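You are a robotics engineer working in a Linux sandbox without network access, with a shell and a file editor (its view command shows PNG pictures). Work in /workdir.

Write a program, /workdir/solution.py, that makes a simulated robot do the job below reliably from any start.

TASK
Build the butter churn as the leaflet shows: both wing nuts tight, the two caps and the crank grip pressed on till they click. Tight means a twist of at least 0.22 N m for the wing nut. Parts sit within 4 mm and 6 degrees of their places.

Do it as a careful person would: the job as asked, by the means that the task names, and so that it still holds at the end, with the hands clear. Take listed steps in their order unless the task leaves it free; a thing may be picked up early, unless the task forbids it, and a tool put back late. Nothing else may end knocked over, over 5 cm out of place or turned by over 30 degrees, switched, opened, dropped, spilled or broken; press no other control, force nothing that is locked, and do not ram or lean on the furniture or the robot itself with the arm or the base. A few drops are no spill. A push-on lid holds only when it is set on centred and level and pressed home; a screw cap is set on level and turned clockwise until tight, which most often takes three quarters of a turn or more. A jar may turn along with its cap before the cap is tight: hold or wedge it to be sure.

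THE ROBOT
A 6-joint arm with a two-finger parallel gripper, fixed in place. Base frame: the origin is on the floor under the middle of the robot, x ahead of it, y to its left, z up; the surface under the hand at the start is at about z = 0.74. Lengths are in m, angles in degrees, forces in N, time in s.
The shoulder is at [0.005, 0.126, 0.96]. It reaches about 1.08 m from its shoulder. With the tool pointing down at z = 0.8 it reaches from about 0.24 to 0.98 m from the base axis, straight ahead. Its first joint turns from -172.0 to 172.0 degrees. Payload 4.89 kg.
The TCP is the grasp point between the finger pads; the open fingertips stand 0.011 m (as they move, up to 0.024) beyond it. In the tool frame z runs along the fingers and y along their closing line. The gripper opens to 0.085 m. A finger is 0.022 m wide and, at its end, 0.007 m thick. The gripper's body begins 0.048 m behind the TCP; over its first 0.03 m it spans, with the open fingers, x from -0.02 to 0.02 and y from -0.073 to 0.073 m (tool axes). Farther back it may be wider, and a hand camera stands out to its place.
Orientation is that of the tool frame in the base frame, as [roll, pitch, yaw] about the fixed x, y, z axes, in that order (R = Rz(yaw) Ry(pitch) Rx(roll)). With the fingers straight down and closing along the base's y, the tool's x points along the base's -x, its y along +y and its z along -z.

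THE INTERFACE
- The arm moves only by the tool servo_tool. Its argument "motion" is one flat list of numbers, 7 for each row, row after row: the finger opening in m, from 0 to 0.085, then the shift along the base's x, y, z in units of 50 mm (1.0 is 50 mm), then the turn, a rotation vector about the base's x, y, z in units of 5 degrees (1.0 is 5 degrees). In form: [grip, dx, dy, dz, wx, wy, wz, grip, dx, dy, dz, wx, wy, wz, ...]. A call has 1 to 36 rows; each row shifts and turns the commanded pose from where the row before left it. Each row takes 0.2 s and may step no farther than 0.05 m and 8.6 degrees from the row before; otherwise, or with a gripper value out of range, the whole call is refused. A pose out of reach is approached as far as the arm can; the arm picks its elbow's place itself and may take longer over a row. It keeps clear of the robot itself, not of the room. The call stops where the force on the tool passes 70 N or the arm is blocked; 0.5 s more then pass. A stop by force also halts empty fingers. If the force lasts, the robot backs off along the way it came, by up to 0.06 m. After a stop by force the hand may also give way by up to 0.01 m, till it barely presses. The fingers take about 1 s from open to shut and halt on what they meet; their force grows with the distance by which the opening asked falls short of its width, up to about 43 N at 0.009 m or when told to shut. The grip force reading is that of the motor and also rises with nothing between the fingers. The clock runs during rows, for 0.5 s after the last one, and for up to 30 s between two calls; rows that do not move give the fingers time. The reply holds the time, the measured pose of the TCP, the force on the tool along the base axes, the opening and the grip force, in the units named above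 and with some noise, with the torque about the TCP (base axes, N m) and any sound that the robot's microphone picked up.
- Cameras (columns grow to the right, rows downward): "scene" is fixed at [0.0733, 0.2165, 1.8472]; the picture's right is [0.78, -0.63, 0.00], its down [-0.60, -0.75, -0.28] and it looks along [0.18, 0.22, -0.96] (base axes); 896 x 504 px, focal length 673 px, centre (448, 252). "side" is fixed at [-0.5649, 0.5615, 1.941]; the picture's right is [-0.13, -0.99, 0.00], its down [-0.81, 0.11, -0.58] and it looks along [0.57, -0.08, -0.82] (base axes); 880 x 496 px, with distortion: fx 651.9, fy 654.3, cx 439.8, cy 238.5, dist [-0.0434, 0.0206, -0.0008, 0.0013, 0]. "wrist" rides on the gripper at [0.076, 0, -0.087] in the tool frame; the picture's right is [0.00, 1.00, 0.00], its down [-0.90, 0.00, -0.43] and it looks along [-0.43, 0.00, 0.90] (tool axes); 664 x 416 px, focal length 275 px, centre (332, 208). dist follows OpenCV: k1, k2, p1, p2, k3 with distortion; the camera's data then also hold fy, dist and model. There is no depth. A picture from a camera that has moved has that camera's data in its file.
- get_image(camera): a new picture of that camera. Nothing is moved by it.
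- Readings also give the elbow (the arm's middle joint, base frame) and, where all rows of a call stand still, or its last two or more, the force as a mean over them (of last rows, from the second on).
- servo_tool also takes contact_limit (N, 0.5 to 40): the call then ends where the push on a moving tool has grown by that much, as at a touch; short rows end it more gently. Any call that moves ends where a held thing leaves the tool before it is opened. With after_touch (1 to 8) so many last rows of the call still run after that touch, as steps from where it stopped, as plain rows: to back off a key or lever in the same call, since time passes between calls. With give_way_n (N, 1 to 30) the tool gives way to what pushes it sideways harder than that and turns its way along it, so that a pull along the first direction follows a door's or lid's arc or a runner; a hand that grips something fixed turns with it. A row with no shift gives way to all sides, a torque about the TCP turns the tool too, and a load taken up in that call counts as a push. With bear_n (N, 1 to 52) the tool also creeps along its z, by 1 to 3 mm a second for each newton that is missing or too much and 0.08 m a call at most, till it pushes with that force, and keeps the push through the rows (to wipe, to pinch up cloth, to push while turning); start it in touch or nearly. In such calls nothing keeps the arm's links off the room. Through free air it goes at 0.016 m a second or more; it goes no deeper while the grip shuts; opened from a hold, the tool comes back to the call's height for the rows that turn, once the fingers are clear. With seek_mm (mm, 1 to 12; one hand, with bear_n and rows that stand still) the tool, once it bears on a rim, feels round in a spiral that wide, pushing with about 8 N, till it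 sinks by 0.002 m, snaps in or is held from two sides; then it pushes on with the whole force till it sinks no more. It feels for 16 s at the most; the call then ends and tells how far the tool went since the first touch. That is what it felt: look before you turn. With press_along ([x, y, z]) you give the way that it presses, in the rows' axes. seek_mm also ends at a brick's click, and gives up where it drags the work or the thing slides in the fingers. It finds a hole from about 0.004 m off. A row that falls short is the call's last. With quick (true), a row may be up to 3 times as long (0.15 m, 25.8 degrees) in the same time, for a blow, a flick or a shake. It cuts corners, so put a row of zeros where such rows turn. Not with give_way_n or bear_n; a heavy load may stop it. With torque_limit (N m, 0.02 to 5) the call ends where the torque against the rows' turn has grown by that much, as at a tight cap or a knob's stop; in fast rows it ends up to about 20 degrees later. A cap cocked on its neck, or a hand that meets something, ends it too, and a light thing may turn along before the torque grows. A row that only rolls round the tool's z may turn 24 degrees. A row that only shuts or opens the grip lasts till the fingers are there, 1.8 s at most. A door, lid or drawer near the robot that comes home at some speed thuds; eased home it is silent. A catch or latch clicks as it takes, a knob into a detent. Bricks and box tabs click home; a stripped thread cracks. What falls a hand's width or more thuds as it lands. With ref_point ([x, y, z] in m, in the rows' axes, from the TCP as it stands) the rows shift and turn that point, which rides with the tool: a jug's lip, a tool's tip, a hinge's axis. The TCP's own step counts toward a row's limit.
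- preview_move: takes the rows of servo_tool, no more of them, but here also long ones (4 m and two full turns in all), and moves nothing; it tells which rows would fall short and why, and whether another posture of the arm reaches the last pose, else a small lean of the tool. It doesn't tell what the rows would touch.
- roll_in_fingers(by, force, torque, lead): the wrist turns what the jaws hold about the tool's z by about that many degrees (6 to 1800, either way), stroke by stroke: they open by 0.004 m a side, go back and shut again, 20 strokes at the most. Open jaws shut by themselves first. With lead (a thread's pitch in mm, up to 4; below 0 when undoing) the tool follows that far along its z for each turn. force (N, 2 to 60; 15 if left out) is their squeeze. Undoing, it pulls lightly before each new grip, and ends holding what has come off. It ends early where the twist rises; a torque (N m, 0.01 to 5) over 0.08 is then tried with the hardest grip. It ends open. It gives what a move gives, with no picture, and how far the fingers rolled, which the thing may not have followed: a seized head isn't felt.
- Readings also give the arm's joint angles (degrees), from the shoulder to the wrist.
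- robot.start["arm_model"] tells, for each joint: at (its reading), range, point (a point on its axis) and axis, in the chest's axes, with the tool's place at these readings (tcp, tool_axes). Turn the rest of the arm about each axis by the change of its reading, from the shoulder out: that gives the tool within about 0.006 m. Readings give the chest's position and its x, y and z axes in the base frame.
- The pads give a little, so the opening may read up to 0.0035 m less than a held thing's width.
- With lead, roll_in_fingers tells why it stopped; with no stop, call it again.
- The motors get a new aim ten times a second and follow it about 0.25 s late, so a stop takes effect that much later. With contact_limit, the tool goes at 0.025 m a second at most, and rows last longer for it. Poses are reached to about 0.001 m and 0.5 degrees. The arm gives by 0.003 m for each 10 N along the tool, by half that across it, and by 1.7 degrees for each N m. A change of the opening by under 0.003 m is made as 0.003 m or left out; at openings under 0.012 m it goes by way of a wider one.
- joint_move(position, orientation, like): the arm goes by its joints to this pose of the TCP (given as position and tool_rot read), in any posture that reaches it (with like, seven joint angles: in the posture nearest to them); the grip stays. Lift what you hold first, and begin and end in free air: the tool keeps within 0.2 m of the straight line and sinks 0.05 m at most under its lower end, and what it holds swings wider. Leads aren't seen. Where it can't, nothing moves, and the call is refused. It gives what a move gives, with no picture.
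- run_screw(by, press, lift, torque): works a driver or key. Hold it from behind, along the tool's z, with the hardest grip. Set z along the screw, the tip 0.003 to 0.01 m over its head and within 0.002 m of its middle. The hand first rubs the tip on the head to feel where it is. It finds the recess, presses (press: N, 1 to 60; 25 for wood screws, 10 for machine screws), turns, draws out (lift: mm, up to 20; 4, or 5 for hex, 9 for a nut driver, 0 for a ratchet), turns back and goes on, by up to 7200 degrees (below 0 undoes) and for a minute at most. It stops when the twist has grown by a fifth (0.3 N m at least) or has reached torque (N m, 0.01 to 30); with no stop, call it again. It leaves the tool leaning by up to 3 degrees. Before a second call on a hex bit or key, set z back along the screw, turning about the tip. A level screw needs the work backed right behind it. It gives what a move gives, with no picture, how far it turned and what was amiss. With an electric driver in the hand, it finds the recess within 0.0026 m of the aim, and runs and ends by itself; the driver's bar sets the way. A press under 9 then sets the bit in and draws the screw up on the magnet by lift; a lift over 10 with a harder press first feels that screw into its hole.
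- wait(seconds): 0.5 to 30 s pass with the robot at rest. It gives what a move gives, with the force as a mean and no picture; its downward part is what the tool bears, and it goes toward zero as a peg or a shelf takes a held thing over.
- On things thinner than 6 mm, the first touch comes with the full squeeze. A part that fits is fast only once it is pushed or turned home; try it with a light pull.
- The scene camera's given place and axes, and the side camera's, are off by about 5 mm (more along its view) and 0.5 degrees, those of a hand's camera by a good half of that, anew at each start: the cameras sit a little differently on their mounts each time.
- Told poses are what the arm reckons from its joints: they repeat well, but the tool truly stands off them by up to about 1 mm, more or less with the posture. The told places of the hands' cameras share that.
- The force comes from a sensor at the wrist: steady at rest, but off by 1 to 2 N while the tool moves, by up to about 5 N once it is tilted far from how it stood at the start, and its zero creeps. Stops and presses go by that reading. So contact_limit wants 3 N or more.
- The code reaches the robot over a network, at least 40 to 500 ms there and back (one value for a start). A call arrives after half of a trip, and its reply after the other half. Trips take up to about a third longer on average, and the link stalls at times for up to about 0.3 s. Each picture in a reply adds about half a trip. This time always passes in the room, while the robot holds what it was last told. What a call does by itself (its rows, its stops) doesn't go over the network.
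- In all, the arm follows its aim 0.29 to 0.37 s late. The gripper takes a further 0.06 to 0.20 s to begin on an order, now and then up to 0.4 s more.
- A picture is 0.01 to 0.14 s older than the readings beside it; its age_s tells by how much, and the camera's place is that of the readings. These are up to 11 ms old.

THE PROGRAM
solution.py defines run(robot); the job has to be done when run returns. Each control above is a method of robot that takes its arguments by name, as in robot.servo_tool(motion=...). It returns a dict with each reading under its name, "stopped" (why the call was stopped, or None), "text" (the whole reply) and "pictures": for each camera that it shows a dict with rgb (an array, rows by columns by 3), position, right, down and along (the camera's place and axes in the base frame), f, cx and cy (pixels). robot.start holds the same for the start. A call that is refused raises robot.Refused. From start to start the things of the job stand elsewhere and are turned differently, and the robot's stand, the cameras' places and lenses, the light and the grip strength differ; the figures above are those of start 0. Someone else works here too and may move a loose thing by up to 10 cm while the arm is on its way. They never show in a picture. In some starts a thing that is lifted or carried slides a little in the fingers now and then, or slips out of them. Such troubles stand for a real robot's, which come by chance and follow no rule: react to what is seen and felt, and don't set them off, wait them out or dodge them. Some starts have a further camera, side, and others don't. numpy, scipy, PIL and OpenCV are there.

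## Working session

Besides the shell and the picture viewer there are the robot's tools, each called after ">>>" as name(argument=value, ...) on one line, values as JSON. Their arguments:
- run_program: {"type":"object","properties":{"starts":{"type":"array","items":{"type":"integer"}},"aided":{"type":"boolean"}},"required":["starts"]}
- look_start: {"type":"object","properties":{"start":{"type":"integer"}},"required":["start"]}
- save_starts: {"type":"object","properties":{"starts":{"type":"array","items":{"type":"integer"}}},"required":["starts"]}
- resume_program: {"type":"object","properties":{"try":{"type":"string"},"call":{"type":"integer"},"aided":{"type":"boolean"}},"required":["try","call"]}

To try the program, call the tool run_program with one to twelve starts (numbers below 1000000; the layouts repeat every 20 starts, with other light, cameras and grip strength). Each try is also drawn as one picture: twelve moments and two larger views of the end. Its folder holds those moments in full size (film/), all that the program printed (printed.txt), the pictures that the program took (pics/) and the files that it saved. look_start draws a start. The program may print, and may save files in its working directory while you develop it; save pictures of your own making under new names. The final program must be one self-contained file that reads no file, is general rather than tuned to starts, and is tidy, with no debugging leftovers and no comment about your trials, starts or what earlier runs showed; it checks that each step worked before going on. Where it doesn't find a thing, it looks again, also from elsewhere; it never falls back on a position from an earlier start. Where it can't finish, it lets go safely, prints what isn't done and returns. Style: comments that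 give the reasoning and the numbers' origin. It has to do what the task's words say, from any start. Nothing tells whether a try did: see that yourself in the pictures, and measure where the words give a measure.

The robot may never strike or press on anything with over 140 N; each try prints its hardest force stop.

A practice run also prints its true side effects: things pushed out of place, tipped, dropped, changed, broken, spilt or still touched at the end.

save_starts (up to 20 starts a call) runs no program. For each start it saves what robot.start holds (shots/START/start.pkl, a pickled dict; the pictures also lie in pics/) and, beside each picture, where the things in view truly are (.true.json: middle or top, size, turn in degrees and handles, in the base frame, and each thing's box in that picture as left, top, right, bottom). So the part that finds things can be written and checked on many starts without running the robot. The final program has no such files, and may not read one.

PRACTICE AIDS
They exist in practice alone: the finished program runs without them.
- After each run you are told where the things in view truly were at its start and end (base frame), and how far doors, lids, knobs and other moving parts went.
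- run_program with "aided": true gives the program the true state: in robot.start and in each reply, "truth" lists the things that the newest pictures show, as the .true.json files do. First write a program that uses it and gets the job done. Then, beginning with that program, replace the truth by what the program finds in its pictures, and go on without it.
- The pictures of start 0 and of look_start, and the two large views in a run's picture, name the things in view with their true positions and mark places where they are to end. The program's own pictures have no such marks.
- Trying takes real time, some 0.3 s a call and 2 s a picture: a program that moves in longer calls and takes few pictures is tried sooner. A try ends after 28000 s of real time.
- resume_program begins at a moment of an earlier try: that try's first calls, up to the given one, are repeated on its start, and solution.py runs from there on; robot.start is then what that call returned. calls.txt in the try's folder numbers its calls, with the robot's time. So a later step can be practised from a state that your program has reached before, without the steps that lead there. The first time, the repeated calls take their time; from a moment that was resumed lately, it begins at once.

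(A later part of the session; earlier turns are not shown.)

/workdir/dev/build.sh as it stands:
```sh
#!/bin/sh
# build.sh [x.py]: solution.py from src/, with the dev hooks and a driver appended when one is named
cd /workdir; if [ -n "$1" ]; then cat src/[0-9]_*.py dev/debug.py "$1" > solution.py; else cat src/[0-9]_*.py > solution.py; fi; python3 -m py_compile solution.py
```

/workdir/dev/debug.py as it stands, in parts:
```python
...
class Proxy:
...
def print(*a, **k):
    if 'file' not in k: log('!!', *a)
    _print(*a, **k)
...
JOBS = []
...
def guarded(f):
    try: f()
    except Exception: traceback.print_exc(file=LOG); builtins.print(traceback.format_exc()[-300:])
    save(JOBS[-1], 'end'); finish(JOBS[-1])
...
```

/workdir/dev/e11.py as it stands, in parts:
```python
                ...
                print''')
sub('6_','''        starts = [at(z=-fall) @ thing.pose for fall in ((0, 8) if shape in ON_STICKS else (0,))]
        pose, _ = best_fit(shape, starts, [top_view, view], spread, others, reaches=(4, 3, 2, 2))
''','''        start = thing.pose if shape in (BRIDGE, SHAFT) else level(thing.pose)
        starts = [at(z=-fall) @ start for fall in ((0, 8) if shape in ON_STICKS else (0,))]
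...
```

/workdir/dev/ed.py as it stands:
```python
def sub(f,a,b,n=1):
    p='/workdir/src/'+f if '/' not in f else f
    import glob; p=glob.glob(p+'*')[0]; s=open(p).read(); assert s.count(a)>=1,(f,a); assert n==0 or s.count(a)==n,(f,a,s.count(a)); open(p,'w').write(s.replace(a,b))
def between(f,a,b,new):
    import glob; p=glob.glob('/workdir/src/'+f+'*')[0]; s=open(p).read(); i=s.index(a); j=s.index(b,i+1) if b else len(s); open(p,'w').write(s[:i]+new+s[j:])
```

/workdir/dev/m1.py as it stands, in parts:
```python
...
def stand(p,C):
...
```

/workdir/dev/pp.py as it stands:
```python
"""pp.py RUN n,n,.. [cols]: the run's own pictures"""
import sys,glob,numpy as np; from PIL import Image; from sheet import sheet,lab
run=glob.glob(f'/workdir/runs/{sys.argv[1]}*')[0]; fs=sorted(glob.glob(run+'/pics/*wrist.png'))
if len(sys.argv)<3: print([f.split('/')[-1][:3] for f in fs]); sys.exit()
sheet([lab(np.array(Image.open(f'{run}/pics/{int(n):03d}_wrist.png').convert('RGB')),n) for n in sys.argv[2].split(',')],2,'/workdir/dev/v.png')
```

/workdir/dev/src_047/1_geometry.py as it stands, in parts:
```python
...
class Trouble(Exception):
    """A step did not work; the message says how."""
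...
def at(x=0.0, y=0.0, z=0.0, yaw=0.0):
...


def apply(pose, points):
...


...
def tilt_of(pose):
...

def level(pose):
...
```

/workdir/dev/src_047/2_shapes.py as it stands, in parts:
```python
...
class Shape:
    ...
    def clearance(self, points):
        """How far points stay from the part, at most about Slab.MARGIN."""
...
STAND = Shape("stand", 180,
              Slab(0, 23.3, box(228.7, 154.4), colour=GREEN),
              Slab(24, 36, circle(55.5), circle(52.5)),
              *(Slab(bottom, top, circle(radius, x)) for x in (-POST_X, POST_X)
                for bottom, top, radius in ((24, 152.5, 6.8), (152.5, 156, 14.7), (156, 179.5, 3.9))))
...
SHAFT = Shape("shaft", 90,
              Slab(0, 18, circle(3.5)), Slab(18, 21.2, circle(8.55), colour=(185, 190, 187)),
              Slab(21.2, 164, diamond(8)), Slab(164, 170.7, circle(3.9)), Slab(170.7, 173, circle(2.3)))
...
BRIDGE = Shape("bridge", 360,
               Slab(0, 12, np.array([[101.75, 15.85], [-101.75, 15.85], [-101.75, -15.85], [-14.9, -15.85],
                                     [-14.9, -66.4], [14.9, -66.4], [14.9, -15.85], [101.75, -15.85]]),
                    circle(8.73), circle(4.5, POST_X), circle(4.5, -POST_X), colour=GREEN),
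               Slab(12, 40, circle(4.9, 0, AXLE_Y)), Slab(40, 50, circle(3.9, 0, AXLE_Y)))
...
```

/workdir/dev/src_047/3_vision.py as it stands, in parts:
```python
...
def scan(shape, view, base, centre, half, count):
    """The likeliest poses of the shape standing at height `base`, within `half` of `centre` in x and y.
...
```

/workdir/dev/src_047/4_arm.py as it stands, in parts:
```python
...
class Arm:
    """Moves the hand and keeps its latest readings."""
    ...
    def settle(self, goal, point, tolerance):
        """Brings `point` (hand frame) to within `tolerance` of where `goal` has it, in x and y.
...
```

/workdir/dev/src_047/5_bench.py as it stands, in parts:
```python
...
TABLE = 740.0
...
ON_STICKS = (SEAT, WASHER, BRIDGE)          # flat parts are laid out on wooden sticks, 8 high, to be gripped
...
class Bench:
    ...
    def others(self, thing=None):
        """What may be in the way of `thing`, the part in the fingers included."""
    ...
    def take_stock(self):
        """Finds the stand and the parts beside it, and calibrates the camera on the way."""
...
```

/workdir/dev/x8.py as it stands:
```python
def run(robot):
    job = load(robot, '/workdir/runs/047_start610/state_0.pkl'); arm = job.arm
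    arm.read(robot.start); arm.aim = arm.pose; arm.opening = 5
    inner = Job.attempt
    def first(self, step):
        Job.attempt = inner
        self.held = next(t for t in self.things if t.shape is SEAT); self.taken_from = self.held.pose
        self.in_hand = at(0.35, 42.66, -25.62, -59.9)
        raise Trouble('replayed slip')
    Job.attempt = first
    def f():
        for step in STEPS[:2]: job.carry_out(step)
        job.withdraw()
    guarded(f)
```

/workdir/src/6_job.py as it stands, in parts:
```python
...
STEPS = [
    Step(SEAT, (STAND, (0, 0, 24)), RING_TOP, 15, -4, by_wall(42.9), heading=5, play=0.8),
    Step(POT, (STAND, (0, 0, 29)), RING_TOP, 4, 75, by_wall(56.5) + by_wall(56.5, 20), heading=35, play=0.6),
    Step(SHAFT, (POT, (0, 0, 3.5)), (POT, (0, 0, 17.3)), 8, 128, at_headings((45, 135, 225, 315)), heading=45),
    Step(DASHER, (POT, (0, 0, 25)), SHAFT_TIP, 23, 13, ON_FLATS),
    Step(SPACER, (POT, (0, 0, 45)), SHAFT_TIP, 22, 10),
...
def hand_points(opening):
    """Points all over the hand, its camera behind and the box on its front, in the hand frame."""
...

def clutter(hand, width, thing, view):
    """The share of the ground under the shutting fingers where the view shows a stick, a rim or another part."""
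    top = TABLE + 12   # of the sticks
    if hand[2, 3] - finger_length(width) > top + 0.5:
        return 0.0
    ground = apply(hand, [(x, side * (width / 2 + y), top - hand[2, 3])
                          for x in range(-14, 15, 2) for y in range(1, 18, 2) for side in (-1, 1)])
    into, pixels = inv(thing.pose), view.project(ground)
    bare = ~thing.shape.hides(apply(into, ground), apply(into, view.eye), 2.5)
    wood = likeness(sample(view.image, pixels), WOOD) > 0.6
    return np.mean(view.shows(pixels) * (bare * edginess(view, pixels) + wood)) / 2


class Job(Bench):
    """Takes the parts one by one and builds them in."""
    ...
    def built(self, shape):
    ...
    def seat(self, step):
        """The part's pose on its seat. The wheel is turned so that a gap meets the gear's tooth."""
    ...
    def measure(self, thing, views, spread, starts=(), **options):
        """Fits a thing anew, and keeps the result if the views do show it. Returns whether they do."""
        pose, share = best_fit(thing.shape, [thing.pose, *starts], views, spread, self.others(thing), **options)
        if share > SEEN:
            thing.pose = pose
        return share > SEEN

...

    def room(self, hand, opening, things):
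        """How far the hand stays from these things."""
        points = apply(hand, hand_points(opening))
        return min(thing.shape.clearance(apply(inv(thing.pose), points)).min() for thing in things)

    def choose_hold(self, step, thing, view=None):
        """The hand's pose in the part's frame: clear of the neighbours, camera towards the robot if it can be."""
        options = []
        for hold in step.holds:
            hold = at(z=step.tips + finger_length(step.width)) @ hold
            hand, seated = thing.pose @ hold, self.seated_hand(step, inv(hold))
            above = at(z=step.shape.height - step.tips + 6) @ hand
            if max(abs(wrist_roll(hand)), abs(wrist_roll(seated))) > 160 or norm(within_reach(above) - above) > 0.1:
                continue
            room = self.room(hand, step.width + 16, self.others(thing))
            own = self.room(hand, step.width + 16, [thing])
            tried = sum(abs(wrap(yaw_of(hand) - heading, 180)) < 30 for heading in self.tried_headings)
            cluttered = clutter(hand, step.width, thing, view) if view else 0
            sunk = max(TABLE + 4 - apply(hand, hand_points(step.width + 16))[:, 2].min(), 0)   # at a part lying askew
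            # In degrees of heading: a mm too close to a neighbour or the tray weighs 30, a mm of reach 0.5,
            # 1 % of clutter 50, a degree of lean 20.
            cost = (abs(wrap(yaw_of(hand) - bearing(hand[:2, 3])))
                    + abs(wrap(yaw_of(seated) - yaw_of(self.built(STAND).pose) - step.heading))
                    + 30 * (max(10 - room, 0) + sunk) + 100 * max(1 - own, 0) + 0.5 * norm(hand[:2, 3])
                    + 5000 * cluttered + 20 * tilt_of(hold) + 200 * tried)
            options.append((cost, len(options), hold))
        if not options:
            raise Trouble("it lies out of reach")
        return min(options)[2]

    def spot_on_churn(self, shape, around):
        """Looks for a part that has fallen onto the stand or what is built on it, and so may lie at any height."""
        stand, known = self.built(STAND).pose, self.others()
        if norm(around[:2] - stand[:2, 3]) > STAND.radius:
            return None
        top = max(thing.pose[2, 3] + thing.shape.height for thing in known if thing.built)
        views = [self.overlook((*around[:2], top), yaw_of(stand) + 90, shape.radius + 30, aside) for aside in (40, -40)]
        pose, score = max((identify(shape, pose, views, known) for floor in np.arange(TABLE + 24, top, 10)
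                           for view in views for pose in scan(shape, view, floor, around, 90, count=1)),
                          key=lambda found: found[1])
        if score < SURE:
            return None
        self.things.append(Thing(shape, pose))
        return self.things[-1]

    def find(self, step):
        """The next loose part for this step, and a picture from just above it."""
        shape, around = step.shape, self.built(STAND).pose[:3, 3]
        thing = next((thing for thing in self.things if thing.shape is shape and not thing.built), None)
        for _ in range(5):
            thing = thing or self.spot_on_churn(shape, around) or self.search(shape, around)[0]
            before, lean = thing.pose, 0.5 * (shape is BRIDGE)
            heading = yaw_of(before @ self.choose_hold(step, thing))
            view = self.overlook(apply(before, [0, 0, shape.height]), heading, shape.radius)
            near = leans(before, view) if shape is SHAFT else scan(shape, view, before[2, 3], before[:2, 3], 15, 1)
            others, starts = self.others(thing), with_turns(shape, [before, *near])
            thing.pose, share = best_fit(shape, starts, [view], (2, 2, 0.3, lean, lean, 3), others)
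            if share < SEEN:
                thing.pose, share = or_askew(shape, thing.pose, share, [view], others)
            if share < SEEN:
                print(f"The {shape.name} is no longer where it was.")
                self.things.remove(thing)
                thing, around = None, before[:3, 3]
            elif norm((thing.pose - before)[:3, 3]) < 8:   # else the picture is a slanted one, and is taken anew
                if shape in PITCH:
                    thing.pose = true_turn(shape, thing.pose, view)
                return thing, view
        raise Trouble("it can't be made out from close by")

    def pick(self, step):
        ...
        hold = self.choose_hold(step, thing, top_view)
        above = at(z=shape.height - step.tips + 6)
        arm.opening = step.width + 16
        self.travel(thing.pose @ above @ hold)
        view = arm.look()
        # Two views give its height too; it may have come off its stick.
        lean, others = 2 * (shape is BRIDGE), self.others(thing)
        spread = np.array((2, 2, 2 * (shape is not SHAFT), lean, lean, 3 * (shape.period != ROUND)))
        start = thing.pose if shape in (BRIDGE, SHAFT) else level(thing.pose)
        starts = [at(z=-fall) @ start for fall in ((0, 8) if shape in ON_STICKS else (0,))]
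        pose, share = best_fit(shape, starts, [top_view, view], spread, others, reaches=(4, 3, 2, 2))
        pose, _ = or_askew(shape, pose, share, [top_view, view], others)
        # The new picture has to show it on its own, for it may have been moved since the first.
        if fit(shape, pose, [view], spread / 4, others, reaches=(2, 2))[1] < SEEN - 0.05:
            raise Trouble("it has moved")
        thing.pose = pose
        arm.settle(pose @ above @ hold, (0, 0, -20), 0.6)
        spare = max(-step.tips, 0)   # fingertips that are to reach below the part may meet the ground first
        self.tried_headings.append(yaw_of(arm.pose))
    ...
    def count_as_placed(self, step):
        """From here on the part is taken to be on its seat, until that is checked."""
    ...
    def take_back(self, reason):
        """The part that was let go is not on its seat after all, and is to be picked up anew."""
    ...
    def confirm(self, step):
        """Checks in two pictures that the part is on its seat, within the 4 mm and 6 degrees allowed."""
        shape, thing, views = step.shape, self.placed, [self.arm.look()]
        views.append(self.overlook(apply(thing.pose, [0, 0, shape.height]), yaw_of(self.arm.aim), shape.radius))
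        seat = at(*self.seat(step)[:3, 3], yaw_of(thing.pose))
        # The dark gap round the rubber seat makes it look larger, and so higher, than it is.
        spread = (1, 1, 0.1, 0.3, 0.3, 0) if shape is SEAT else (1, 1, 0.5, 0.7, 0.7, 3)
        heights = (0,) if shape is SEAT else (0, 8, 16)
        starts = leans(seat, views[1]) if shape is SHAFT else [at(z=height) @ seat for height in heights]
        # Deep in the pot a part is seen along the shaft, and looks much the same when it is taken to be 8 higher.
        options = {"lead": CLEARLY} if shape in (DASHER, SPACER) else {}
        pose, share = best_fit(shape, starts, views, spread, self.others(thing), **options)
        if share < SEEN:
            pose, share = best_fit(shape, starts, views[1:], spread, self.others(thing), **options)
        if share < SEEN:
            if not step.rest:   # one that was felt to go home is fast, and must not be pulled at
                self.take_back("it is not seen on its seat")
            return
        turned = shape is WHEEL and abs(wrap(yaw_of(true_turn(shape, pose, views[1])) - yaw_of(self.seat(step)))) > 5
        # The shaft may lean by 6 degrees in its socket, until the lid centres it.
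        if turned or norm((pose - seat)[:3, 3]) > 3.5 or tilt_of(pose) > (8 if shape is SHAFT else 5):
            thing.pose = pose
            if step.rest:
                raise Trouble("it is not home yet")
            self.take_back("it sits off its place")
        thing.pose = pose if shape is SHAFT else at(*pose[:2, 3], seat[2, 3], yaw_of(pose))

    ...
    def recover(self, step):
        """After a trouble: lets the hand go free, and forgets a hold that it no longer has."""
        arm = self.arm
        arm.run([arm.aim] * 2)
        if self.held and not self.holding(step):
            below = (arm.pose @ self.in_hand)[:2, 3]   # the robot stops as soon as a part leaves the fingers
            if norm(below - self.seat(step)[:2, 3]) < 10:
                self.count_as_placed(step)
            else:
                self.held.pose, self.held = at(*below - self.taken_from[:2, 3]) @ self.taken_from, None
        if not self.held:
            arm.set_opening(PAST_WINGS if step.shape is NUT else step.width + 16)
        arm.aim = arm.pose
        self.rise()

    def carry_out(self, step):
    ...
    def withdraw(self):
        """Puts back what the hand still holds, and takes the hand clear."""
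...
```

View /workdir/dev/v.png

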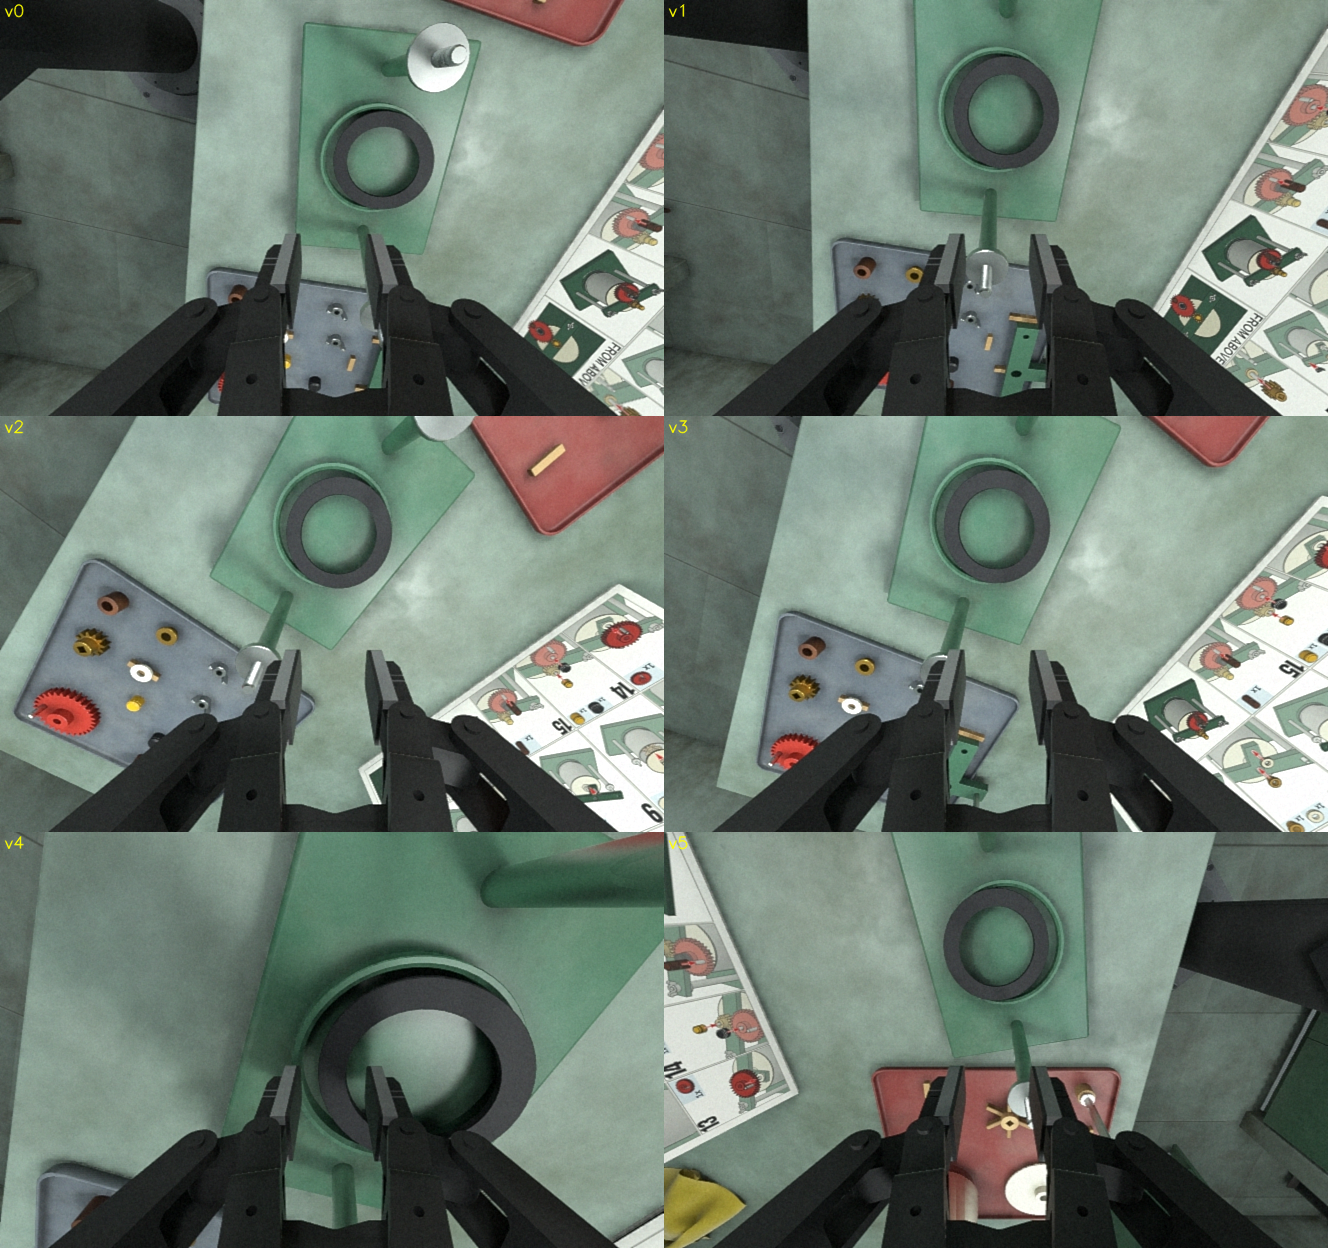

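```bash
cd /workdir/dev; python - <<'EOF'
from ed import *
sub('6_','''    def room(self, hand, opening, things):
        """How far the hand stays from these things."""
        points = apply(hand, hand_points(opening))
        return min(thing.shape.clearance(apply(inv(thing.pose), points)).min() for thing in things)

''','')
sub('6_','''def clutter(hand,''','''def gaps(points, things):
    """How far each point stays from these things."""
    return np.min([thing.shape.clearance(apply(inv(thing.pose), points)) for thing in things], 0)


def clutter(hand,''')
sub('6_','''            room = self.room(hand, step.width + 16, self.others(thing))
            own = self.room(hand, step.width + 16, [thing])
''','''            points = apply(hand, hand_points(step.width + 16))
            room, own = gaps(points, self.others(thing)), gaps(points, [thing])
''')
sub('6_','''            sunk = max(TABLE + 4 - apply(hand, hand_points(step.width + 16))[:, 2].min(), 0)   # at a part lying askew
            # In degrees of heading: a mm too close to a neighbour or the tray weighs 30, a mm of reach 0.5,
            # 1 % of clutter 50, a degree of lean 20.
''','''            sunk = max(TABLE + 4 - points[:, 2].min(), 0)   # at a part lying askew
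            # In degrees of heading: a mm too close to a neighbour or the tray weighs 30, a point of the hand that
            # would touch 50, a mm of reach 0.5, 1 % of clutter 50, a degree of lean 20.
''')
sub('6_','''                    + 30 * (max(10 - room, 0) + sunk) + 100 * max(1 - own, 0) + 0.5 * norm(hand[:2, 3])
                    + 5000 * cluttered + 20 * tilt_of(hold) + 200 * tried)
''','''                    + 30 * (max(10 - room.min(), 0) + sunk) + 50 * np.sum(room < 2) + 100 * max(1 - own.min(), 0)
                    + 0.5 * norm(hand[:2, 3]) + 5000 * cluttered + 20 * tilt_of(hold) + 200 * tried)
''')
sub('6_','''        if norm(around[:2] - stand[:2, 3]) > STAND.radius:
''','''        if shape is SHAFT or norm(around[:2] - stand[:2, 3]) > STAND.radius:   # the shaft stands only in a socket
''')
sub('6_','scan(shape, view, floor, around, 90, count=1)','scan(shape, view, floor, around, STAND.radius, count=1)')
sub('6_','''        shape, around = step.shape, self.built(STAND).pose[:3, 3]
''','''        shape, around = step.shape, self.seat(step)[:3, 3]
''')
sub('6_','''        start = thing.pose if shape in (BRIDGE, SHAFT) else level(thing.pose)
        starts = [at(z=-fall) @ start for fall in ((0, 8) if shape in ON_STICKS else (0,))]
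''','''        starts = [at(z=-fall) @ thing.pose for fall in ((0, 8) if shape in ON_STICKS else (0,))]
        starts += [level(start) for start in starts if tilt_of(start) > 1 and shape is not SHAFT]
''')
sub('6_','''        thing.pose = pose
        arm.settle(pose @ above @ hold''','''        thing.pose, relean = pose, tilt_of(inv(thing.pose) @ pose)
        if relean > 4:   # the hand leans with the part, and so needs other room than it was chosen for
            raise Trouble("it leans otherwise than it seemed")
        arm.settle(pose @ above @ hold''')
sub('6_','''                self.take_back("it is not seen on its seat")
''','''                self.things.remove(thing)
                self.take_back("it is not seen on its seat")
''')
sub('6_','''            if norm(below - self.seat(step)[:2, 3]) < 10:
                self.count_as_placed(step)
            else:
                self.held.pose, self.held = at(*below - self.taken_from[:2, 3]) @ self.taken_from, None
''','''            self.held.pose = at(*below - self.taken_from[:2, 3]) @ self.taken_from
            if norm(below - self.seat(step)[:2, 3]) < 10:
                self.count_as_placed(step)
            elif norm(below - self.built(STAND).pose[:2, 3]) < STAND.radius:   # there is no telling where it lies
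                self.things.remove(self.held)
            self.held = None
''')
EOF
grep -n "room(" ../src/*.py *.py | head; cd ..; dev/build.sh dev/x8.py
```

```text
(no output)
```

>>> resume_program(try="047_start610", call=35, aided=true)

```text
start 610: the program ran to its end; ended at 188 s after 37 calls; force stops 0; side effects: none; picture: runs/049_start610/film.png
truly, at the start (base frame, m): churn stand middle [0.407, 0.358, 0.83], turned -35.0 degrees; rubber seat middle [0.32, 0.582, 0.754], turned -45.0 degrees; churn pot middle [0.209, 0.686, 0.796], turned -45.0 degrees; square shaft middle [0.2, 0.412, 0.83], turned -45.0 degrees; wooden dasher middle [0.151, 0.476, 0.754], turned -45.0 degrees; wooden dasher middle [0.24, 0.509, 0.754], turned -45.0 degrees; wooden spacer middle [0.489, 0.112, 0.754], turned -40.0 degrees; splash lid middle [0.094, 0.575, 0.754], turned -45.0 degrees; churn bridge middle [0.781, 0.21, 0.777], turned 142.0 degrees; flanged bush middle [0.531, 0.161, 0.75], turned -40.0 degrees; small gear middle [0.543, 0.066, 0.756], turned -40.0 degrees; thrust washer middle [0.585, 0.116, 0.754], turned -40.0 degrees; crank wheel middle [0.655, -0.01, 0.761], turned -40.0 degrees; wing nut middle [0.584, 0.215, 0.753], turned 30.0 degrees; wing nut middle [0.637, 0.183, 0.753], turned 30.0 degrees; shaft cap middle [0.638, 0.09, 0.751], turned -40.0 degrees
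truly, at the end (base frame, m): churn stand middle [0.407, 0.358, 0.83], turned -35.0 degrees; rubber seat middle [0.407, 0.358, 0.766], turned -135.0 degrees; churn pot middle [0.407, 0.359, 0.821], turned -101.0 degrees; square shaft middle [0.2, 0.412, 0.83], turned -45.0 degrees; wooden dasher middle [0.151, 0.476, 0.754], turned -45.0 degrees; wooden dasher middle [0.24, 0.509, 0.754], turned -45.0 degrees; wooden spacer middle [0.489, 0.112, 0.754], turned -40.0 degrees; splash lid middle [0.094, 0.575, 0.754], turned -45.0 degrees; churn bridge middle [0.781, 0.21, 0.777], turned 142.0 degrees; flanged bush middle [0.531, 0.161, 0.75], turned -40.0 degrees; small gear middle [0.543, 0.066, 0.756], turned -40.0 degrees; thrust washer middle [0.585, 0.116, 0.754], turned -40.0 degrees; crank wheel middle [0.655, -0.01, 0.761], turned -40.0 degrees; wing nut middle [0.584, 0.215, 0.753], turned 30.0 degrees; wing nut middle [0.637, 0.183, 0.753], turned 30.0 degrees; shaft cap middle [0.638, 0.09, 0.751], turned -40.0 degrees
The rubber seat: replayed slip.
```

```bash
cd /workdir; cat runs/049_start610/log.txt | cut -c1-200 | head -30; python dev/pp.py 049_start610 2>/dev/null; ls runs/049_start610
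```

```text
== 0 call 21 real 8 sim clock: 109.1 clicks 0
##### rubber seat
!! The rubber seat: replayed slip.
  0 check_hold rubber seat v[0] 0.58 [  0.46  42.71 -25.65   0.44  -0.23 -59.9 ] d [ 0.11  0.05 -0.03  0.44 -0.23 -0.  ]
  1 check_hold rubber seat v[0] 0.56 [  0.44  42.62 -25.62   0.8    0.06 -59.9 ] d [ 0.09 -0.04  0.    0.8   0.06 -0.  ]
  2 line_up stand v[0] 0.70 [406.2  357.81 740.13  -0.    -0.   -34.82] d [-0.59  0.11  0.41  0.   -0.   -0.02]
  3 check_hold rubber seat v[1] 0.60 [  0.47  42.62 -25.76   0.02  -0.06 -59.9 ] d [ 0.01 -0.09 -0.11 -0.42  0.17  0.  ]
  4 check_hold rubber seat v[1] 0.60 [  0.44  42.56 -25.74  -0.06   0.05 -59.9 ] d [-0.02 -0.15 -0.09 -0.5   0.28 -0.  ]
  5 line_up stand v[1] 0.53 [406.39 357.56 740.11  -0.    -0.   -34.95] d [ 0.18 -0.25 -0.02  0.    0.   -0.13]
   #30 servo {'contact_limit': 5} [384.6 321.  800.5] yaw -30.0 F [0.2, 0.0, 0.2] T [-0.02, 0.02, 0.01] w 15.5 38.5 
   short lower -0.2 [0.  0.1]
  6 confirm rubber seat v[2, 3] 0.63 [406.07 357.61 764.1    0.07   0.14 -89.9 ] d [-0.32  0.04 -0.02  0.07  0.14 -0.  ]
== 1 call 35 real 39 sim clock: 138.2 clicks 0
##### pot
  7 find pot v[4] 0.71 [209.63 685.64 744.08   0.    -0.    -0.  ] d [ 0.01 -0.36  0.41  0.   -0.   -0.  ]
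  8 pick pot v[4, 5] 0.68 [209.66 685.68 744.25   0.    -0.    -0.  ] d [ 0.03  0.04  0.17  0.   -0.   -0.  ]
  9 or_askew pot v[4, 5] 0.33 [202.38 681.2  743.91  -2.49   4.36  -0.  ] d [ -7.27 -16.8   -1.07  -9.23   4.36  -0.  ]
  10 pick pot v[5] 0.63 [209.7  685.68 744.39   0.    -0.    -0.  ] d [ 0.04 -0.    0.14  0.   -0.    0.  ]
   #41 servo {'contact_limit': 6} [258.5 657.5 843.2] yaw 59.8 F [0.1, 0.1, 0.3] T [-0.03, 0.01, 0.01] w 20.5 0.1 
   short pick 0.1 [-0.09  0.07]
  11 check_hold pot v[6] 0.64 [ -0.29  56.02 -99.65   0.05  -0.31 -59.7 ] d [-0.32 -0.48 -0.6  -0.21 -0.16  0.  ]
  12 check_hold pot v[6] 0.65 [ -0.28  56.04 -99.66   0.06  -0.31 -59.7 ] d [-0.31 -0.46 -0.61 -0.2  -0.15  0.  ]
  13 check_hold pot v[7] 0.31 [  -0.32   55.35 -101.38   -0.27   -0.28  -59.7 ] d [-0.03 -0.67 -1.73 -0.32  0.03  0.  ]
  14 check_hold pot v[7] 0.66 [   0.29   55.86 -106.18   -0.02   -0.35  -59.7 ] d [ 0.58 -0.16 -6.53 -0.08 -0.03  0.  ]
  15 line_up stand v[7] 0.68 [406.57 357.66 740.21  -0.    -0.   -34.81] d [ 0.18  0.1   0.1  -0.    0.    0.14]
  16 check_hold pot v[8] 0.65 [   0.25   55.91 -106.11   -0.02   -0.3   -59.7 ] d [-0.04  0.04  0.06  0.    0.05 -0.  ]
  17 check_hold pot v[8] 0.63 [   0.27   55.91 -106.16   -0.02   -0.32  -59.7 ] d [-0.02  0.05  0.02  0.01  0.03 -0.  ]
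  18 line_up stand v[8] 0.54 [406.79 357.24 740.2   -0.    -0.   -34.86] d [ 0.22 -0.42 -0.01  0.    0.   -0.05]
   #52 servo {'contact_limit': 5} [407.  300.9 875.5] yaw -0.3 F [0.2, 0.6, -2.1] T [-0.08, 0.04, 0.03] w 2.5 40.0 
   short lower 0.4 [0.4 0.1]
['052', '056', '062', '064', '067', '069', '075', '078', '083', '089', '091']
calls.txt
film
film.png
log.txt
pics
printed.txt
solution.py
state_0.pkl
state_1.pkl
state_end.pkl
views.pkl
```

```bash
cd /workdir; paste <(sed -n 24,40p runs/047_start610/calls.txt) <(sed -n 24,40p runs/048_start610/calls.txt) <(sed -n 24,40p runs/049_start610/calls.txt); head -3 runs/049_start610/calls.txt; ls runs/048_start610/pics | head -4
```

```text
24 78.2 s servo_tool	24 78.2 s servo_tool	24 78.2 s servo_tool
25 83.6 s servo_tool	25 83.6 s servo_tool	25 83.6 s servo_tool
26 83.7 s get_image	26 83.7 s get_image	26 83.7 s get_image
27 85.7 s servo_tool	27 85.7 s servo_tool	27 85.7 s servo_tool
28 87.7 s servo_tool	28 87.7 s servo_tool	28 87.7 s servo_tool
29 89.7 s servo_tool	29 89.7 s servo_tool	29 89.7 s servo_tool
30 91.9 s servo_tool	30 91.9 s servo_tool	30 91.9 s servo_tool
31 92.0 s get_image	31 92.0 s get_image	31 92.0 s get_image
32 98.4 s servo_tool	32 98.4 s servo_tool	32 98.4 s servo_tool
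33 98.5 s get_image	33 98.5 s get_image	33 98.5 s get_image
34 101.1 s servo_tool	34 101.1 s servo_tool	34 101.1 s servo_tool
35 106.2 s servo_tool	35 106.2 s servo_tool	35 109.1 s servo_tool
36 107.4 s servo_tool	36 107.4 s servo_tool	36 110.3 s servo_tool
37 109.2 s servo_tool	37 109.2 s servo_tool	37 114.1 s servo_tool
38 112.0 s servo_tool	38 112.0 s servo_tool	38 116.1 s servo_tool
39 117.9 s servo_tool	39 112.1 s get_image	39 116.3 s get_image
40 118.0 s get_image	40 114.0 s servo_tool	40 118.8 s servo_tool
1 1.4 s servo_tool
2 6.0 s servo_tool
3 6.1 s get_image
051_wrist.json
051_wrist.png
053_wrist.json
053_wrist.png
```

```bash
cd /workdir; cat > dev/drop.py <<'EOF'
# dev: opens the fingers at a chosen row of the carry
DROP = dict(left=None)
_arun = Arm.run
def arun(self, poses, **limits):
    job = JOBS[-1]
    if DROP['left'] is None or not job.held or norm((self.aim @ job.in_hand - job.built(STAND).pose)[:2, 3]) > 135 and norm((poses[-1] @ job.in_hand - job.built(STAND).pose)[:2, 3]) > 135:
        return _arun(self, poses, **limits)
    over = [i for i, p in enumerate(poses) if norm((p @ job.in_hand - job.built(STAND).pose)[:2, 3]) < 135]
    if len(over) <= DROP['left']:
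        DROP['left'] -= len(over); return _arun(self, poses, **limits)
    cut = over[DROP['left']]; DROP['left'] = None; was = self.opening
    _arun(self, poses[:cut + 1], **limits)
    p = (self.pose @ job.in_hand - job.seat(DROP['step']))[:3, 3]
    print(f"DROP {job.held.shape.name} off {norm(p[:2]):.0f} up {p[2]:.0f}")
    self.opening = self.width + 8; _arun(self, [self.aim] * 3)
    _arun(self, [at(z=h) @ self.aim for h in (10, 20, 30)])
    self.opening = max(was, 0); _arun(self, [self.aim] * 3)
    self.stopped = 'test drop'; return True
Arm.run = arun
def seeded(robot): return np.random.default_rng(int(abs(robot.start['pictures']['scene']['position'][0]) * 1e5))
EOF
cat dev/drop.py - > dev/x9.py <<'EOF'
def run(robot):
    job = Job(Proxy(robot, 0)); rng = seeded(robot)
    def f():
        job.take_stock()
        DROP.update(left=int(rng.uniform(0, 60)), step=STEPS[0])
        try: job.carry_out(STEPS[0]); print('seat done')
        except Trouble as e: print('GIVEN UP', e)
        job.withdraw()
    guarded(f)
EOF
dev/build.sh dev/x9.py
```

```text
(no output)
```

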